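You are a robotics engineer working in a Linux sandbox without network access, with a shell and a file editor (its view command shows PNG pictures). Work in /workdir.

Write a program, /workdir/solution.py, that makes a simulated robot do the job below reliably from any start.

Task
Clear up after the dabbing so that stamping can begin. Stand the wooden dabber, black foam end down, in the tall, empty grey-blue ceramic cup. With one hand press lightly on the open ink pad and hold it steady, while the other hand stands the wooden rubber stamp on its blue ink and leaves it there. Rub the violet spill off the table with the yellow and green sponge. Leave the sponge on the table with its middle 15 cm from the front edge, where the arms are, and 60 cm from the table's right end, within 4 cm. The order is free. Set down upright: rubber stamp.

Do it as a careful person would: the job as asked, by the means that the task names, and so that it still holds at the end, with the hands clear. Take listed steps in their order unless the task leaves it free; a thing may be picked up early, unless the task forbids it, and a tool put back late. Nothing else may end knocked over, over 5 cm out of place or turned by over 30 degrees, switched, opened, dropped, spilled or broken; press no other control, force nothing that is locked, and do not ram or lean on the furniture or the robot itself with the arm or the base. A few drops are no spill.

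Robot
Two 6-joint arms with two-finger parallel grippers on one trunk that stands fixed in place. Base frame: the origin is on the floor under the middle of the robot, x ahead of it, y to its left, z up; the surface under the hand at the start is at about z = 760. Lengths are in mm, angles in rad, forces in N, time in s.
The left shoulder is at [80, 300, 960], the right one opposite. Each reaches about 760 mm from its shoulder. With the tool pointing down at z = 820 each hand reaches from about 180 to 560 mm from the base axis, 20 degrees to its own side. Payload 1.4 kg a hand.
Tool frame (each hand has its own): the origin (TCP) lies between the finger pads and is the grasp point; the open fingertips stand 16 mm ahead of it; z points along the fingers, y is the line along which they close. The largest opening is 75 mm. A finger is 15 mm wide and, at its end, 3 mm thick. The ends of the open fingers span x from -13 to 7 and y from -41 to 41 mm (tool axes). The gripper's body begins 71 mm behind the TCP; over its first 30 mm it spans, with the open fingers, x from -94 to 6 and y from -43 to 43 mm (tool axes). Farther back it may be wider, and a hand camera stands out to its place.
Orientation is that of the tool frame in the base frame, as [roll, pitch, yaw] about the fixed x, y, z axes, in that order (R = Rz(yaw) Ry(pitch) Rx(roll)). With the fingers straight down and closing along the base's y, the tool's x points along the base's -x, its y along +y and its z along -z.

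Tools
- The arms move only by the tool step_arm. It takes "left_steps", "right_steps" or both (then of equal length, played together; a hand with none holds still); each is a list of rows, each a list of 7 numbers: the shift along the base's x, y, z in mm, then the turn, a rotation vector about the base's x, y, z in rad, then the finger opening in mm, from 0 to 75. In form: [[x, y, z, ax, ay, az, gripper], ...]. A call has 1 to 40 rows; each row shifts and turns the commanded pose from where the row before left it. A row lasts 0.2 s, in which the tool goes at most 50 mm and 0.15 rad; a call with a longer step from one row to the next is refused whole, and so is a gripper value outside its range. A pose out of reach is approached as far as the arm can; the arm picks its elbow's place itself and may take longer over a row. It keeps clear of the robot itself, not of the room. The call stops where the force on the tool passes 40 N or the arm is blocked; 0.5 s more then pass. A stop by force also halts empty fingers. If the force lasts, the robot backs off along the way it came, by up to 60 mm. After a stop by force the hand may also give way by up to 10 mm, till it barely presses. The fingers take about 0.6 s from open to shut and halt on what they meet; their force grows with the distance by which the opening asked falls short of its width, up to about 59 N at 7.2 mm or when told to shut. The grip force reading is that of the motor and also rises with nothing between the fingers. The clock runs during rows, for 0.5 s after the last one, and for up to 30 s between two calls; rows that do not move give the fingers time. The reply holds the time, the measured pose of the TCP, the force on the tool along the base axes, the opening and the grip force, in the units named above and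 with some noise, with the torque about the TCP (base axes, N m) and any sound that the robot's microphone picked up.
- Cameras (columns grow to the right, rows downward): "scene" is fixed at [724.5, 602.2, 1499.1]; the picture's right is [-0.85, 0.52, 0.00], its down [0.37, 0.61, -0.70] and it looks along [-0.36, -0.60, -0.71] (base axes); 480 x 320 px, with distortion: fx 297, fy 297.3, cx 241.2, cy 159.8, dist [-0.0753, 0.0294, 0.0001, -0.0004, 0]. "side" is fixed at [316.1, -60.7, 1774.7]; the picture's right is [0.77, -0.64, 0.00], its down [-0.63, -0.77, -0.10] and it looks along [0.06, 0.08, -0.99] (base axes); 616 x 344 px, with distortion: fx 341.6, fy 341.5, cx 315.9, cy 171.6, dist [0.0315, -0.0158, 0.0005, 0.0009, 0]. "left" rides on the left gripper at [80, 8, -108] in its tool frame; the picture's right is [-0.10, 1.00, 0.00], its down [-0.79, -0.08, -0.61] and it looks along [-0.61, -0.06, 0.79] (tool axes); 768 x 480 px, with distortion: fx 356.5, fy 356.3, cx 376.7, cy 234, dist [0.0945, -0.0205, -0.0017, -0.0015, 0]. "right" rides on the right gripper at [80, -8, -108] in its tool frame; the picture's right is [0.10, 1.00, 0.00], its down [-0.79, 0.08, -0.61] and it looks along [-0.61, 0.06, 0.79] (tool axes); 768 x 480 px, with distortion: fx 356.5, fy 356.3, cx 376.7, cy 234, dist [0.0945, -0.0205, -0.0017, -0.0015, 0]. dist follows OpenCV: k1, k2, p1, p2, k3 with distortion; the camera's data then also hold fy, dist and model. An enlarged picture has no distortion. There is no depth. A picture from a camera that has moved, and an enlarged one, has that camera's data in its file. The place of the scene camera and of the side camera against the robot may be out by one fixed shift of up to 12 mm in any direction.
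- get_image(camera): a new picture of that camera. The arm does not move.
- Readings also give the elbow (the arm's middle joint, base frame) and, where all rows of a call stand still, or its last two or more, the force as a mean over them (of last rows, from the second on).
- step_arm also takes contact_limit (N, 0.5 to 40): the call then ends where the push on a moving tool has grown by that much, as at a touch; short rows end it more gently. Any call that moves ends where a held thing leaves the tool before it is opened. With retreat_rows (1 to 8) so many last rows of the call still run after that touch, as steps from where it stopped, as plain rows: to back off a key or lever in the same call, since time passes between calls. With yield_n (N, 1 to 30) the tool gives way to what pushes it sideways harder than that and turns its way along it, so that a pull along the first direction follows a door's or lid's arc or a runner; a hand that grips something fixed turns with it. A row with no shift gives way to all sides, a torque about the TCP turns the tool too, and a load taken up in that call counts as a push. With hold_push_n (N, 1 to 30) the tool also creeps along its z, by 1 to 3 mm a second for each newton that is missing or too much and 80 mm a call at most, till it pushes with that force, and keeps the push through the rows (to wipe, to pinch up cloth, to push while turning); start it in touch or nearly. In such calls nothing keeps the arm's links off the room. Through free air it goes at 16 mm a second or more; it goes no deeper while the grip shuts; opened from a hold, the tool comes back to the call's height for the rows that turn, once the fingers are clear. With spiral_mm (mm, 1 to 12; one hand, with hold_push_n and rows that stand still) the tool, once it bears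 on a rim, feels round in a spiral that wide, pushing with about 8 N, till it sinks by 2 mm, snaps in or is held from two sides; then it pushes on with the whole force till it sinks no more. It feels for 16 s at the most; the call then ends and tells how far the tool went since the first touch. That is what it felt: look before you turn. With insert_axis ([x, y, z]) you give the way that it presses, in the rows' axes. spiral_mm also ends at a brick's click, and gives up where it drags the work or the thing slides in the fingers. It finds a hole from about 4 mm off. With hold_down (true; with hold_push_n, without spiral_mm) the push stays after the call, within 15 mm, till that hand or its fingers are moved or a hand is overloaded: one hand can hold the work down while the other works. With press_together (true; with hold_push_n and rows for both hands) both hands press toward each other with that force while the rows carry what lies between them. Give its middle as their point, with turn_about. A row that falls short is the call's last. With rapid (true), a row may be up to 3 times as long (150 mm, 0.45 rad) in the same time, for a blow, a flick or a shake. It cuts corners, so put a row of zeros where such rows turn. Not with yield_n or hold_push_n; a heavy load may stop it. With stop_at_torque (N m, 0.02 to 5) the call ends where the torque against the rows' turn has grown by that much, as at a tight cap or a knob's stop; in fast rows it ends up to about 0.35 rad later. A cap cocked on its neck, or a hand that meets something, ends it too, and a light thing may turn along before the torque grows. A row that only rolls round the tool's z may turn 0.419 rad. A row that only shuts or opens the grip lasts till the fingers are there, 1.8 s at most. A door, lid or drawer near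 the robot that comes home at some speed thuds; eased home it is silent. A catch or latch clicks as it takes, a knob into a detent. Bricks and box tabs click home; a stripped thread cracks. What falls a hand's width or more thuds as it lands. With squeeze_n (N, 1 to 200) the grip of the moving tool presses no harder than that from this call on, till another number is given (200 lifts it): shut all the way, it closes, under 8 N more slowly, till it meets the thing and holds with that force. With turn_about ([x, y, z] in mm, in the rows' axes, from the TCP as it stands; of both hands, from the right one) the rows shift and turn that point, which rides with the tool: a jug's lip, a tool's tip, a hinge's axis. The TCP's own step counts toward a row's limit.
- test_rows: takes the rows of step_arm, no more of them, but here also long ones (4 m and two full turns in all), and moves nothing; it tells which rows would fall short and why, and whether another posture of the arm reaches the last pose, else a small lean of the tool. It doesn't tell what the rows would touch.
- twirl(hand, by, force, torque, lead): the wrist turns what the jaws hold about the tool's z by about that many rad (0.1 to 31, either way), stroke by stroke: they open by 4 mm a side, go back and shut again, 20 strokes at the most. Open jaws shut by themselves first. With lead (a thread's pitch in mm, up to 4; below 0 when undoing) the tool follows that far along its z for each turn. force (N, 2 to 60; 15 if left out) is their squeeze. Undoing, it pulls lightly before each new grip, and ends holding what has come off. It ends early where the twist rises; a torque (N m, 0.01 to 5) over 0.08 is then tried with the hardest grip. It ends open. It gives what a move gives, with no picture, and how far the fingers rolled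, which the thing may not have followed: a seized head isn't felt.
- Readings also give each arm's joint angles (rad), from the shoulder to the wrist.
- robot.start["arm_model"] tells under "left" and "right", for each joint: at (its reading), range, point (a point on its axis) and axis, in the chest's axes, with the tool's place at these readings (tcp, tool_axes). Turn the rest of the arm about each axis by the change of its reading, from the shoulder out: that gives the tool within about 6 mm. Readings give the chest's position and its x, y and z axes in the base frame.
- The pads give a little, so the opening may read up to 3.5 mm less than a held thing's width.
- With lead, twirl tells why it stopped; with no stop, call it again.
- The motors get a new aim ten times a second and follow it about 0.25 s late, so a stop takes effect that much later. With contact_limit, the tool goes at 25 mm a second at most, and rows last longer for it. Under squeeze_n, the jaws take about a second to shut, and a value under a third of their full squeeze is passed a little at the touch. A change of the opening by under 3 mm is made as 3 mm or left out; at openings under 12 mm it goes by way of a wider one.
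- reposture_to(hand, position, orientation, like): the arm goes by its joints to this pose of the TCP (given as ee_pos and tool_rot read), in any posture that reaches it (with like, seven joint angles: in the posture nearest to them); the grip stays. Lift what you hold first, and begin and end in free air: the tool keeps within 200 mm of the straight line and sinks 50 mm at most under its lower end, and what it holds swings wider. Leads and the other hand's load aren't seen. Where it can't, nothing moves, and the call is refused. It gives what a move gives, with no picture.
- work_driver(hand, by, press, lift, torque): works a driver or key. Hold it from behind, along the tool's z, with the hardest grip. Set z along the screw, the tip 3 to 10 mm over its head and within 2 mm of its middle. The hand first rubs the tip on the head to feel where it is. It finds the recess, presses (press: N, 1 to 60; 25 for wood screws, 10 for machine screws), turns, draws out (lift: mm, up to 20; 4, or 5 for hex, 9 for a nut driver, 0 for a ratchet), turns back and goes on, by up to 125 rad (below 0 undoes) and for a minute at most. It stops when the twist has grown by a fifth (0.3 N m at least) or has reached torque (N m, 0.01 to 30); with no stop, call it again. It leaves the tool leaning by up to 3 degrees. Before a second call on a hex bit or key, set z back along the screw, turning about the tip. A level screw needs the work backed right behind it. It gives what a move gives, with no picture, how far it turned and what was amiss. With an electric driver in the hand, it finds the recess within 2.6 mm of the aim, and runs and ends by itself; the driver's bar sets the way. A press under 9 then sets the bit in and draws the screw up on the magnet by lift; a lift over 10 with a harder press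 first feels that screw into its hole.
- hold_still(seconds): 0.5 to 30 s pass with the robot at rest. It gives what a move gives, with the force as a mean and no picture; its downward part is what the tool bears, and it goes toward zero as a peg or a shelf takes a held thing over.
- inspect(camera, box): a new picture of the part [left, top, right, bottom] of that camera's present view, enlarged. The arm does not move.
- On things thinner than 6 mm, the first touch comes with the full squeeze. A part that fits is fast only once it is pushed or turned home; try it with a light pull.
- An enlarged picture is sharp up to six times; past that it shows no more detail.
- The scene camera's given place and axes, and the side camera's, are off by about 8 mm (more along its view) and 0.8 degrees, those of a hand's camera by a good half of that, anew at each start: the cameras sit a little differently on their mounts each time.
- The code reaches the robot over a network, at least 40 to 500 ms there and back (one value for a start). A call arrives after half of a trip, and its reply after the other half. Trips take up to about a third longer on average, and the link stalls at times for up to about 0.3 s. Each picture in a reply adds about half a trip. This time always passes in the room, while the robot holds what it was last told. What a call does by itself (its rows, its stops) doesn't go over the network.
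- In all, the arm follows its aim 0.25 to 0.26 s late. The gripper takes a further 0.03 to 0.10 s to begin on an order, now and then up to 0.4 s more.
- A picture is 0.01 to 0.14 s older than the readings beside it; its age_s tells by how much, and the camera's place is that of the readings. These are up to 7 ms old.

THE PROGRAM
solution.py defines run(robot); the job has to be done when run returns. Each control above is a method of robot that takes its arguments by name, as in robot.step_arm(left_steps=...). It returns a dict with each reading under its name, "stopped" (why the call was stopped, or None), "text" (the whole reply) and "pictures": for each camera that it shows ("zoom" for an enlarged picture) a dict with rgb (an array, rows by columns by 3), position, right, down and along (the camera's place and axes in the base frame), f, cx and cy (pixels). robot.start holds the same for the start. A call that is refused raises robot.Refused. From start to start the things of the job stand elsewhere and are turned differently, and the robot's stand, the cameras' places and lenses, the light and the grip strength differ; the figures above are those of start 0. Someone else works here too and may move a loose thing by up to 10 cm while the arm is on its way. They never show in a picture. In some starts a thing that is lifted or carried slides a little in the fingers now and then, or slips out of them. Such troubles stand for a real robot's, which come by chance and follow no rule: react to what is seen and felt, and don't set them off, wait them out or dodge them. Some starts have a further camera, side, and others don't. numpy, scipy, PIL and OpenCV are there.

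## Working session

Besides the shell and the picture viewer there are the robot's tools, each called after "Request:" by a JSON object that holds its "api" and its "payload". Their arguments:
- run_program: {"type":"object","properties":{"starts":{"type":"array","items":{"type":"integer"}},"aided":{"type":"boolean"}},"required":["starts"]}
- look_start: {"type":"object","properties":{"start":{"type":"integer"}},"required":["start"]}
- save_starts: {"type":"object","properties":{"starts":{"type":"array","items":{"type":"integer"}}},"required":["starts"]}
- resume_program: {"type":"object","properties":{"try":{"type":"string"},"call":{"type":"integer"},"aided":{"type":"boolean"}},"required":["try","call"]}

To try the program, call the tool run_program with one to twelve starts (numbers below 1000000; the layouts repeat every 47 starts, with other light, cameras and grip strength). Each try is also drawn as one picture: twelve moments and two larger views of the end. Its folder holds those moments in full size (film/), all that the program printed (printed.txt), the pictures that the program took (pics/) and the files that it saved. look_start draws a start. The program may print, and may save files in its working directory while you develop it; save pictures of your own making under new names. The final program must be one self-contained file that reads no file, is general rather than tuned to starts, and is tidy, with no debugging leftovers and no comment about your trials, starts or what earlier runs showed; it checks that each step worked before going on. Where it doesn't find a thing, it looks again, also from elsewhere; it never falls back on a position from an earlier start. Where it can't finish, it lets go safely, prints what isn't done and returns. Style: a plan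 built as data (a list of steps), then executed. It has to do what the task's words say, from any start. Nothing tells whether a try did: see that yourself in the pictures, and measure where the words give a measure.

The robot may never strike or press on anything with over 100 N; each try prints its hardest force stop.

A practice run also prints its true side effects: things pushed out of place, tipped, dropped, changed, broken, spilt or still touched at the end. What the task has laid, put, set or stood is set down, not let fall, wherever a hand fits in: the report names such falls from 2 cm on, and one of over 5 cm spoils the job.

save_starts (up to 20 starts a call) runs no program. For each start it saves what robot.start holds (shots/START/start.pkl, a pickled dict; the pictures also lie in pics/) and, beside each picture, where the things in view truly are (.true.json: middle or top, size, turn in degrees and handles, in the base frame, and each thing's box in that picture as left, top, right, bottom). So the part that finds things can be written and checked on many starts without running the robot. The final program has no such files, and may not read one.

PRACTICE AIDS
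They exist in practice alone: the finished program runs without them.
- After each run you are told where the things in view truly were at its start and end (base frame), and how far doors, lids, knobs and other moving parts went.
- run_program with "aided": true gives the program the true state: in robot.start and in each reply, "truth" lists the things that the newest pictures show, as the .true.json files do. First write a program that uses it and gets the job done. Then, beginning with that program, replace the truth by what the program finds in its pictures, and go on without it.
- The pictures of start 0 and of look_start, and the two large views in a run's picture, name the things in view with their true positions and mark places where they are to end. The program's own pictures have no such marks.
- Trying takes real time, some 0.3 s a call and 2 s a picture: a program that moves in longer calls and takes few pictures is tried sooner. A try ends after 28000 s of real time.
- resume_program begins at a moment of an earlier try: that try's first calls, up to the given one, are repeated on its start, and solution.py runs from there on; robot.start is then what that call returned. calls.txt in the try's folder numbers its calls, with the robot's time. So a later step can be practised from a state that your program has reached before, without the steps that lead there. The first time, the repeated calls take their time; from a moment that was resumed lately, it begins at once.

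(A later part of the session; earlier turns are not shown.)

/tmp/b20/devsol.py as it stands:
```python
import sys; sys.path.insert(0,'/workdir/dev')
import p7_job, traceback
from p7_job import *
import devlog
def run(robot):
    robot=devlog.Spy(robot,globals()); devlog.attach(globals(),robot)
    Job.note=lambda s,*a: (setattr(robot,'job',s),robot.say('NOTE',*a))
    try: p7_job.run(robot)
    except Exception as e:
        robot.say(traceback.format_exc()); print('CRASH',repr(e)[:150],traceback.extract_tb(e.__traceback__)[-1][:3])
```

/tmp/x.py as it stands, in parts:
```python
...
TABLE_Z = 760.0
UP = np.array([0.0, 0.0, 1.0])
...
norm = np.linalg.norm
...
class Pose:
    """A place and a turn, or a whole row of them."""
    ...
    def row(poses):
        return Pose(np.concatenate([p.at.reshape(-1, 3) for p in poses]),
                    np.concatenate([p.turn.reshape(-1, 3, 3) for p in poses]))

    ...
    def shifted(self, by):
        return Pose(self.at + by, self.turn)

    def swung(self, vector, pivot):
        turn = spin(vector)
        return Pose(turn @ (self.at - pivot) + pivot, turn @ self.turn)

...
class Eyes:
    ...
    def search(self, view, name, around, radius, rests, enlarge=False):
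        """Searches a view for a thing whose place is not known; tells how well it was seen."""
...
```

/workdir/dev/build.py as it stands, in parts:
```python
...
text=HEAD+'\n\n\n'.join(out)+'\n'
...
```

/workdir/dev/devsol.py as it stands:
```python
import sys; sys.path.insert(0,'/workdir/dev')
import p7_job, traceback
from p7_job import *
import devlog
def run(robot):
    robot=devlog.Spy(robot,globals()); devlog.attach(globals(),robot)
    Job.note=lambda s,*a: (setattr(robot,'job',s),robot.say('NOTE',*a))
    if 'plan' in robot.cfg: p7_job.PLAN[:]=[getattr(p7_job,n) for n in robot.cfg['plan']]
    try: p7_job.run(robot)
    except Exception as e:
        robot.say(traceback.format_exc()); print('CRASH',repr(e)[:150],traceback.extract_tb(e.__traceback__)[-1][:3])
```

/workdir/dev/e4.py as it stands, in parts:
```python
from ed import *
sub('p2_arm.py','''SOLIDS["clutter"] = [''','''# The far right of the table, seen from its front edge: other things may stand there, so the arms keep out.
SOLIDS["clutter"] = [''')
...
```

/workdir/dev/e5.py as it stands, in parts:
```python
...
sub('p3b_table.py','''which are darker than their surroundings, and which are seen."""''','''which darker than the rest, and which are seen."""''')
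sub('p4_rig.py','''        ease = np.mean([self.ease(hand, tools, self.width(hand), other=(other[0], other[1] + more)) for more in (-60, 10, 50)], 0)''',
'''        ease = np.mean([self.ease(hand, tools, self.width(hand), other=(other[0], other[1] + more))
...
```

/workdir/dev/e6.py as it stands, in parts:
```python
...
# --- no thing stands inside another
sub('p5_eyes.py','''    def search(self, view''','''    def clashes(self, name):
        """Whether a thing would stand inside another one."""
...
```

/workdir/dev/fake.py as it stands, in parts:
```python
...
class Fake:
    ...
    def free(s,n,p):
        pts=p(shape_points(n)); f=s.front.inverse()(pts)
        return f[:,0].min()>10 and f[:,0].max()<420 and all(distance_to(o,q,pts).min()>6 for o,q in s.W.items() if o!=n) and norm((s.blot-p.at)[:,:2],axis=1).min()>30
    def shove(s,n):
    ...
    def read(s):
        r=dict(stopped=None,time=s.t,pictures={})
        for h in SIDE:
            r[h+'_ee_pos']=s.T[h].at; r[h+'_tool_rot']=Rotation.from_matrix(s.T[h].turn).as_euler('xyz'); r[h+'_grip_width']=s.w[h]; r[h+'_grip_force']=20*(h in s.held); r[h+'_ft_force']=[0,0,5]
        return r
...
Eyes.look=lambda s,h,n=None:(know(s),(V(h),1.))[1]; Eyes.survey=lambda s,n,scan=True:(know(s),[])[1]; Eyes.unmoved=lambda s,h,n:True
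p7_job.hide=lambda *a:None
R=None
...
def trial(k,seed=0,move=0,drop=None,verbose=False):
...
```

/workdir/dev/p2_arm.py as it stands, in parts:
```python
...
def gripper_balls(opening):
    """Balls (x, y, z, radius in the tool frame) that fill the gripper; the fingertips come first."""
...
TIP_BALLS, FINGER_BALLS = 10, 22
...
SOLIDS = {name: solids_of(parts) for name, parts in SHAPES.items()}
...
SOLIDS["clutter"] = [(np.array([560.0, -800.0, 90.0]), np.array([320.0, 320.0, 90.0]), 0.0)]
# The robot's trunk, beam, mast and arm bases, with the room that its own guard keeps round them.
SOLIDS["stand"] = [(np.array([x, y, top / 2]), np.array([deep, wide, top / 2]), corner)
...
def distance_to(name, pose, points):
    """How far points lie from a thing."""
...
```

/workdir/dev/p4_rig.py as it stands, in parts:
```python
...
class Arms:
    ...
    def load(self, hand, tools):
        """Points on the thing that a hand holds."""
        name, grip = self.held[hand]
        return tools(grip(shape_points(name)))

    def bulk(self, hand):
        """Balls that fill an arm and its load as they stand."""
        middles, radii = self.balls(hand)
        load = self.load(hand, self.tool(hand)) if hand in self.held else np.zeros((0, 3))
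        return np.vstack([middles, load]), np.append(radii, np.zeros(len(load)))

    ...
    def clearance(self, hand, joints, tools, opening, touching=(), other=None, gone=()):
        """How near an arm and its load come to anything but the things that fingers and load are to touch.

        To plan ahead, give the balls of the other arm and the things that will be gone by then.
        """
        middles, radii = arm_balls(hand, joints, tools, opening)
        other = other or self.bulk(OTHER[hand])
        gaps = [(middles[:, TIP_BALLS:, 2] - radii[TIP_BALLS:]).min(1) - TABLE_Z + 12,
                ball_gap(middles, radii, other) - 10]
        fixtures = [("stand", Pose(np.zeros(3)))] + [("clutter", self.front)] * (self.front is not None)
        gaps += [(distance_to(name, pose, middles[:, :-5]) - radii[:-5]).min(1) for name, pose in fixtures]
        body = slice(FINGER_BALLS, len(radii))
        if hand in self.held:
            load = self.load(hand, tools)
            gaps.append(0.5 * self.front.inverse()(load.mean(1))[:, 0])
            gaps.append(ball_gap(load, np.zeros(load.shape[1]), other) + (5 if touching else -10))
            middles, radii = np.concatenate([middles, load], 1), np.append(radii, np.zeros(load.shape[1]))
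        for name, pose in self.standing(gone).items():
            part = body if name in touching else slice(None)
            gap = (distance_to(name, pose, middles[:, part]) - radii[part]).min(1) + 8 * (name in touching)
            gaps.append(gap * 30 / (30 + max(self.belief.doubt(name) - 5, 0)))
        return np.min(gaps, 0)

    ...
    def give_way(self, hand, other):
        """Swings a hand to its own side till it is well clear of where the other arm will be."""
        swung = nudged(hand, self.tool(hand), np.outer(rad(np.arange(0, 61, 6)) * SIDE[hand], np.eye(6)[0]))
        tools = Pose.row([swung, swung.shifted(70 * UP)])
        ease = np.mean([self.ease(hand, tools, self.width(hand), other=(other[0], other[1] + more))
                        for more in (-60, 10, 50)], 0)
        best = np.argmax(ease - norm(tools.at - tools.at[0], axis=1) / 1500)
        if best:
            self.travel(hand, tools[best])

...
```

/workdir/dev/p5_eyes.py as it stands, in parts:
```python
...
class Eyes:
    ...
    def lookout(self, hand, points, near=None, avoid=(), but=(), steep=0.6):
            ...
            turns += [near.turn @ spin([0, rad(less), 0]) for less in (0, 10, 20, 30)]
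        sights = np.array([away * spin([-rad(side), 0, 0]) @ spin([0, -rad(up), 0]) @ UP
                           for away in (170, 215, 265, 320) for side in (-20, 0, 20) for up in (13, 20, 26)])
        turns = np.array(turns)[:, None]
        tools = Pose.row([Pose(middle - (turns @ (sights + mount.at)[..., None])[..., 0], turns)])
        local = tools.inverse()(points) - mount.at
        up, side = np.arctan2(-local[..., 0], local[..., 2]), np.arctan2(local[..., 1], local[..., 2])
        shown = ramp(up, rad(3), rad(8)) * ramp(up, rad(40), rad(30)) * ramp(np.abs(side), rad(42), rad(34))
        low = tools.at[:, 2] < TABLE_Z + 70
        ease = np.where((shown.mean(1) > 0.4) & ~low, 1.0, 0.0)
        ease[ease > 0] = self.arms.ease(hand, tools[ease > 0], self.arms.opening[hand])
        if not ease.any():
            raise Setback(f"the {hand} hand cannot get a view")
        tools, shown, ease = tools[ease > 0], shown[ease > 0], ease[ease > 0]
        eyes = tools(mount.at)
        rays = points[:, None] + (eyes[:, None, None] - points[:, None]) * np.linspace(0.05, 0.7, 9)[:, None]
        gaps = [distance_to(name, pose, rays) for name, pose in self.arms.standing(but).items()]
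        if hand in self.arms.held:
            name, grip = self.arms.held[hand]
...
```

```bash
cd /workdir/dev; sed -i 's/\[412,1110,0\]/[412,1130,0]/; s/\[482,415,0\]/[482,435,0]/; s/^p7_job.hide=/Eyes.carried_along=lambda s,h,n:np.zeros(3)\np7_job.hide=/' fake.py
cat > ttsum.py <<'EOF'
import re,sys
L=[l for f in sys.argv[1:] for l in open(f).read().splitlines()]
print([l for l in L if re.fullmatch(r'\d+ of \d+',l)]); L=[l for l in L if '/' in l]
for l in sorted(L,key=lambda l:float(re.search(r'\((-?[\d.]+),',l).group(1)))[:20]: print(l)
print('--- setbacks')
for l in L:
    if not l.rstrip().endswith(')') or '++++' not in l: print(l)
EOF
time (for s in 1 2 3; do TT=1 BLIND=.3 timeout 180 python3 fake.py -a -s $s -m $s; done > tt_old.txt); python3 ttsum.py tt_old.txt
```

```text
['45 of 47', '45 of 47', '46 of 47']
42/3 ++++ t240 cpu4 (-23.0, 'tt', 'left', 'load', ['set_down', 'release']) 
8/3 ++++ t227 cpu5 (-18.7, 'tt', 'left', 'load', ['take']) 
0/3 ++++ t333 cpu9 (-13.8, 'tt', 'left', 'load', ['take']) the pad is not seen
21/2 ++++ t226 cpu4 (-12.2, 'tt', 'left', 'load', ['take']) 
28/2 ++++ t237 cpu4 (-8.0, 'tt', 'left', 'load', ['set_down', 'release']) 
21/1 ++++ t218 cpu3 (0.1, 'tt', 'left', 'finger', ['take']) 
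24/3 ++++ t242 cpu4 (0.1, 'tt', 'left', 'finger', ['take']) 
17/3 ++++ t219 cpu4 (5.5, 'tt', 'left', 'body', ['lift_off']) 
13/1 ++++ t209 cpu5 (7.5, 'tt', 'left', 'finger', ['take']) 
37/3 ++++ t212 cpu6 (10.6, 'tt', 'left', 'finger', ['take']) 
17/2 ++++ t231 cpu5 (12.4, 'tt', 'left', 'body', ['lift_off']) 
10/1 ++++ t214 cpu3 (13.3, 'tt', 'left', 'load', ['take']) 
7/3 ++++ t224 cpu3 (13.8, 'tt', 'left', 'finger', ['take']) 
7/1 ++++ t230 cpu4 (14.4, 'tt', 'left', 'finger', ['take']) 
3/2 ++++ t215 cpu3 (14.8, 'tt', 'left', 'load', ['set_down', 'release']) 
13/2 ++++ t213 cpu5 (14.9, 'tt', 'left', 'finger', ['take']) 
27/1 ++++ t219 cpu5 (15.9, 'tt', 'left', 'finger', ['take']) 
27/2 ++++ t227 cpu6 (15.9, 'tt', 'left', 'finger', ['take']) 
40/3 ++++ t231 cpu5 (16.1, 'tt', 'left', 'load', ['hover', 'locate']) 
23/3 ++++ t256 cpu6 (18.3, 'tt', 'left', 'load', ['hover', 'locate']) 
--- setbacks
3/1 ++++ t259 cpu5 (76.7, 'tt', 'left', 'finger', ['set_down', 'release']) the stamp is not seen
11/1 ++++ t257 cpu4 (99, []) the sponge is not seen
4/2 ++++ t280 cpu6 (70.7, 'tt', 'left', 'finger', ['set_down', 'release']) the cup is not seen
19/2 ++++ t274 cpu6 (99, []) the cup is not seen
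0/3 ++++ t333 cpu9 (-13.8, 'tt', 'left', 'load', ['take']) the pad is not seen
real	6m20.306s
user	12m18.209s
sys	0m6.911s
```

```bash
cd /workdir/dev; python3 - <<'EOF'
def sub(f,a,b):
    s=open(f).read(); assert s.count(a)==1,(f,a,s.count(a)); open(f,'w').write(s.replace(a,b))
sub('fake.py',"return f[:,0].min()>10 and","return norm((pts-s.corner([412,1130,0]))[:,:2],axis=1).min()>88 and f[:,0].min()>10 and")
sub('p2_arm.py','''# The robot's trunk,''','''# Low things may stand anywhere along the back of the table, so only the fingers come down there.
SOLIDS["back"] = [(np.array([620.0, 0.0, 0.0]), np.array([290.0, 1200.0, 45.0]), 0.0)]
# The robot's trunk,''')
sub('p4_rig.py','''        fixtures = [("stand", Pose(np.zeros(3)))] + [("clutter", self.front)] * (self.front is not None)
        gaps += [(distance_to(name, pose, middles[:, :-5]) - radii[:-5]).min(1) for name, pose in fixtures]
''','''        fixtures = [("stand", Pose(np.zeros(3)), 0)]
        if self.front is not None:
            fixtures += [("clutter", self.front, 0), ("back", self.front, FINGER_BALLS)]
        gaps += [(distance_to(name, pose, middles[:, first:-5]) - radii[first:-5]).min(1)
                 for name, pose, first in fixtures]
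''')
sub('p4_rig.py','''    def bulk(self, hand):''','''    def height(self, hand, tools):
        """How far above the table the gripper and its load stay, in each of some poses."""
        points = tools(gripper_balls(0)[:, :3])
        if hand in self.held:
            points = np.concatenate([points, self.load(hand, tools)], 1)
        return points[..., 2].min(1) - TABLE_Z

    def bulk(self, hand):''')
sub('p4_rig.py','''        tools = Pose.row([swung, swung.shifted(70 * UP)])
''','''        tools = Pose.row([swung[0], swung.shifted(60 * UP)])
''')
sub('p5_eyes.py','''        low = tools.at[:, 2] < TABLE_Z + 70
        ease = np.where((shown.mean(1) > 0.4) & ~low, 1.0, 0.0)
''','''        ease = np.where((shown.mean(1) > 0.4) & (self.arms.height(hand, tools) > 65), 1.0, 0.0)
''')
EOF
grep -n "high" p4_rig.py
time (for s in 1 2 3; do TT=1 BLIND=.3 timeout 190 python3 fake.py -a -s $s -m $s; done > tt_new.txt); python3 ttsum.py tt_new.txt
```

```text
250:        """A way through the air that keeps high and clear of everything."""
261:                high = tools(gripper_balls(0)[:, :3])[..., 2].min(1) - TABLE_Z
262:                want_high = np.minimum(high[0] + 0.8 * flat, high[-1] + 0.8 * (flat[-1] - flat)).clip(None, 125)
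263:                cost = run[-1] + 8 * (want_high - high).max()
['45 of 47', '44 of 47', '45 of 47']
21/2 ++++ t223 cpu3 (0.1, 'tt', 'left', 'finger', ['take']) 
13/1 ++++ t209 cpu4 (7.5, 'tt', 'left', 'finger', ['take']) 
37/3 ++++ t215 cpu5 (10.6, 'tt', 'left', 'finger', ['take']) 
21/1 ++++ t209 cpu3 (13.1, 'tt', 'left', 'finger', ['take']) 
10/1 ++++ t214 cpu3 (13.3, 'tt', 'left', 'load', ['take']) 
7/3 ++++ t224 cpu2 (13.8, 'tt', 'left', 'finger', ['take']) 
7/1 ++++ t230 cpu4 (14.4, 'tt', 'left', 'finger', ['take']) 
13/2 ++++ t211 cpu5 (14.9, 'tt', 'left', 'finger', ['take']) 
27/1 ++++ t220 cpu5 (16.0, 'tt', 'left', 'finger', ['take']) 
27/2 ++++ t231 cpu5 (16.1, 'tt', 'left', 'finger', ['take']) 
40/3 ++++ t231 cpu5 (16.1, 'tt', 'left', 'load', ['hover', 'locate']) 
8/1 ++++ t222 cpu4 (20.0, 'tt', 'left', 'finger', ['take']) 
8/2 ++++ t229 cpu4 (20.0, 'tt', 'left', 'finger', ['take']) 
40/1 ++++ t217 cpu5 (23.0, 'tt', 'left', 'load', ['hover', 'locate']) 
37/2 ++++ t227 cpu4 (23.7, 'tt', 'left', 'finger', ['take']) 
37/1 ++++ t224 cpu5 (23.8, 'tt', 'left', 'finger', ['take']) 
23/1 ++++ t211 cpu4 (24.8, 'tt', 'left', 'load', ['hover', 'locate']) 
23/2 ++++ t223 cpu4 (24.8, 'tt', 'left', 'load', ['hover', 'locate']) 
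23/3 ++++ t256 cpu4 (24.8, 'tt', 'left', 'load', ['hover', 'locate']) 
20/2 ++++ t231 cpu5 (28.1, 'tt', 'left', 'load', ['hover', 'locate']) 
--- setbacks
3/1 ++++ t259 cpu5 (76.7, 'tt', 'left', 'finger', ['set_down', 'release']) the stamp is not seen
11/1 ++++ t256 cpu4 (99, []) the sponge is not seen
4/2 ++++ t280 cpu5 (70.7, 'tt', 'left', 'finger', ['set_down', 'release']) the cup is not seen
19/2 ++++ t274 cpu5 (99, []) the cup is not seen
32/2 ++++ t257 cpu4 (88.4, 'tt', 'left', 'finger', ['hold_pad', 'locate']) no clear way for the left arm
25/3 ++++ t232 cpu3 (99, []) the sponge is not seen
29/3 -+++ t264 cpu7 (73.1, 'tt', 'left', 'body', ['take']) the dabber is out of reach; the stamp is not seen; stand the dabber in the cup
real	5m25.914s
user	10m34.922s
sys	0m5.202s
```

```bash
cd /workdir/dev; rm -rf /tmp/old; mkdir /tmp/old; cp bak/b29/p[1-7]*.py /tmp/old/; cp fake.py /tmp/old/; for a in "29 -s 3 -m 3" "32 -s 2 -m 2" "21 -s 2 -m 2"; do (cd /tmp/old; echo old; TT=1 BLIND=.3 python3 fake.py -a $a); echo new; TT=1 BLIND=.3 python3 fake.py -a $a; done; cat > t41.py <<'EOF'
import sys,fake,traceback
from fake import *
import p7_job
ww=p7_job.went_well
def w2(job,title,actions):
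    def wrap_(a):
        def f(job):
            try: return a(job)
            except Setback as e:
                sys.__stdout__.write(' > '.join(f.name for f in traceback.extract_tb(e.__traceback__))+' '+str(e)+'\n'+str({n:(p.at,round(np.degrees(p.yaw))) for n,p in fake.R.W.items()})+str({h:t.at for h,t in fake.R.T.items()})+'\n'); raise
        return f
    return ww(job,title,[wrap_(a) for a in actions])
p7_job.went_well=w2
print(trial(*map(int,sys.argv[1:4])))
EOF
TT=1 BLIND=.3 python3 t41.py 29 3 3 | head -4;  TT=1 BLIND=.3 python3 t41.py 32 2 2
```

```text
old
29/3 -+++ t266 cpu8 (13.0, 'tt', 'left', 'load', ['hold_pad', 'give_way']) the dabber is out of reach; the stamp is not seen; stand the dabber in the cup
0 of 1
new
29/3 -+++ t264 cpu9 (73.1, 'tt', 'left', 'body', ['take']) the dabber is out of reach; the stamp is not seen; stand the dabber in the cup
0 of 1
old
32/2 ++++ t219 cpu4 (50.2, 'tt', 'left', 'body', ['lift_off']) 
1 of 1
new
32/2 ++++ t257 cpu6 (88.4, 'tt', 'left', 'finger', ['hold_pad', 'locate']) no clear way for the left arm
0 of 1
old
21/2 ++++ t223 cpu4 (0.1, 'tt', 'left', 'finger', ['take']) 
1 of 1
new
21/2 ++++ t223 cpu4 (0.1, 'tt', 'left', 'finger', ['take']) 
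1 of 1
f > stand_dabber > pick the dabber is out of reach
{'dabber': (array([435.,  85., 760.]), 173), 'stamp': (array([438.5, 209.4, 760. ]), -32), 'cup': (array([620.,  -2., 760.]), 8), 'pad': (array([627.9,  47.7, 760. ]), -169), 'sponge': (array([ 602.5, -284.3,  760. ]), -179)}{'left': array([260., 330., 970.]), 'right': array([ 260., -330.,  970.])}
f > stand_dabber > pick the dabber is out of reach
{'dabber': (array([435.,  85., 760.]), 173), 'stamp': (array([438.5, 209.4, 760. ]), -32), 'cup': (array([620.,  -2., 760.]), 8), 'pad': (array([627.9,  47.7, 760. ]), -169), 'sponge': (array([ 602.5, -284.3,  760. ]), -179)}{'left': array([260., 330., 970.]), 'right': array([ 260., -330.,  970.])}
f > hold_pad > travel > route no clear way for the left arm
{'dabber': (array([604.5, -84.1, 766. ]), -150), 'stamp': (array([529., 196., 800.]), 63), 'cup': (array([604.5, -84.1, 760. ]), -166), 'pad': (array([674.7,  84. , 760. ]), -12), 'sponge': (array([ 538., -250.,  760.]), 180)}{'left': array([634.3, 229.5, 887.4]), 'right': array([528.9, 194.8, 858.3])}
(False, "32/2 ++++ t257 cpu6 (88.4, 'tt', 'left', 'finger', ['hold_pad', 'locate']) no clear way for the left arm")
```

```bash
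cd /workdir; ls runs/053_start624614/pics | grep png | tail -26 | tr '\n' ' '; python3 - <<'EOF'
from PIL import Image, ImageDraw
import glob
fs=sorted(glob.glob('runs/053_start624614/pics/*.png'))[-20:-2]
M=Image.new('RGB',(512*4,320*5))
for i,f in enumerate(fs):
    im=Image.open(f).convert('RGB').resize((512,320)); ImageDraw.Draw(im).text((4,4),f.split('/')[-1],fill=(255,0,0)); M.paste(im,((i%4)*512,(i//4)*320))
M.save('dev/v.png')
EOF
```

```text
155_scene.png 156_zoom.png 158_left.png 162_right.png 165_left.png 167_left.png 169_left.png 175_left.png 179_right.png 184_right.png 190_left.png 196_scene.png 197_left.png 199_left.png 209_left.png 211_left.png 214_left.png 219_left.png 222_right.png 225_right.png 231_left.png 234_left.png 235_scene.png 248_left.png 249_left.png 251_right.png 
```

View /workdir/dev/v.png

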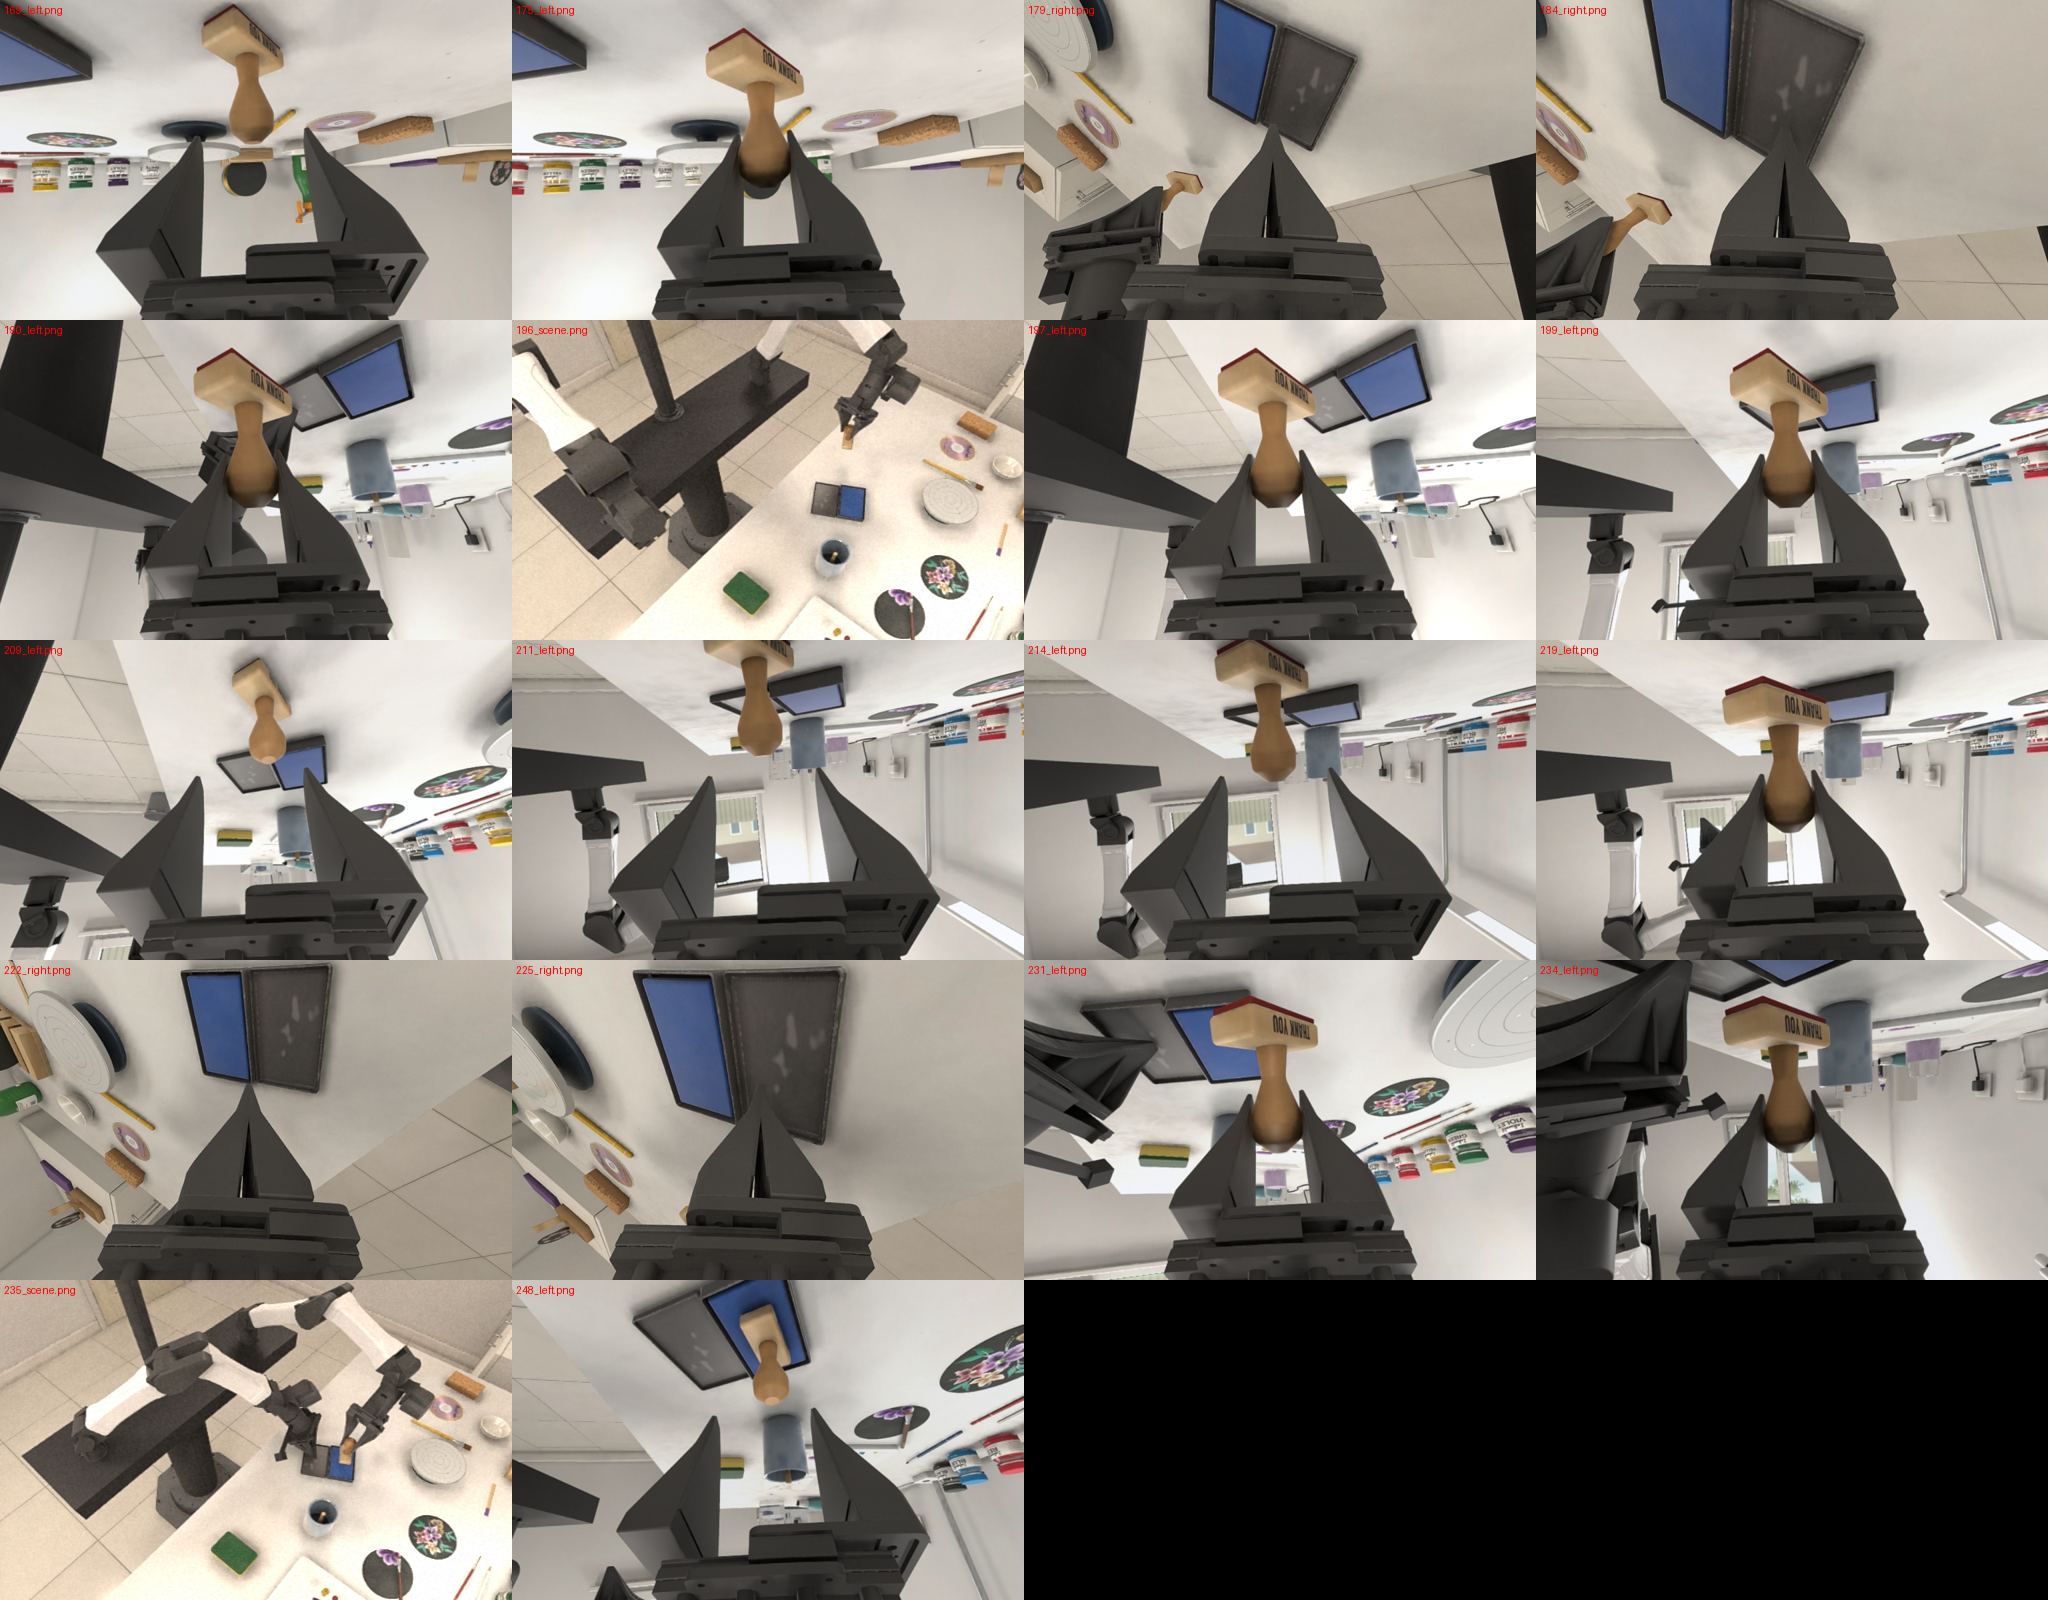

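```bash
cd /workdir/dev; python3 build.py /tmp/sol_new.py; diff /tmp/sol_new.py bak/sol_052.py; cat cfg.txt; cp devsol.py ../solution.py; python3 -c "
print(858260%47,599126%47)
print([47*(15000+7*i)+k for i,k in enumerate([21,13,37,10,7,27,40,23,8,17,858260%47,599126%47])])"
```

```text
2106 lines; longer than 120: []
532,533d531
< # Low things may stand anywhere along the back of the table, so only the fingers come down there.
< SOLIDS["back"] = [(np.array([620.0, 0.0, 0.0]), np.array([290.0, 1200.0, 45.0]), 0.0)]
853,859d850
<     def height(self, hand, tools):
<         """How far above the table the gripper and its load stay, in each of some poses."""
<         points = tools(gripper_balls(0)[:, :3])
<         if hand in self.held:
<             points = np.concatenate([points, self.load(hand, tools)], 1)
<         return points[..., 2].min(1) - TABLE_Z
< 
879,883c870,871
<         fixtures = [("stand", Pose(np.zeros(3)), 0)]
<         if self.front is not None:
<             fixtures += [("clutter", self.front, 0), ("back", self.front, FINGER_BALLS)]
<         gaps += [(distance_to(name, pose, middles[:, first:-5]) - radii[first:-5]).min(1)
<                  for name, pose, first in fixtures]
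---
>         fixtures = [("stand", Pose(np.zeros(3)))] + [("clutter", self.front)] * (self.front is not None)
>         gaps += [(distance_to(name, pose, middles[:, :-5]) - radii[:-5]).min(1) for name, pose in fixtures]
1080c1068
<         tools = Pose.row([swung[0], swung.shifted(60 * UP)])
---
>         tools = Pose.row([swung, swung.shifted(70 * UP)])
1289c1277,1278
<         ease = np.where((shown.mean(1) > 0.4) & (self.arms.height(hand, tools) > 65), 1.0, 0.0)
---
>         low = tools.at[:, 2] < TABLE_Z + 70
>         ease = np.where((shown.mean(1) > 0.4) & ~low, 1.0, 0.0)
dict(noside=True)
40 17
[705021, 705342, 705695, 705997, 706323, 706672, 707014, 707326, 707640, 707978, 708330, 708636]
```

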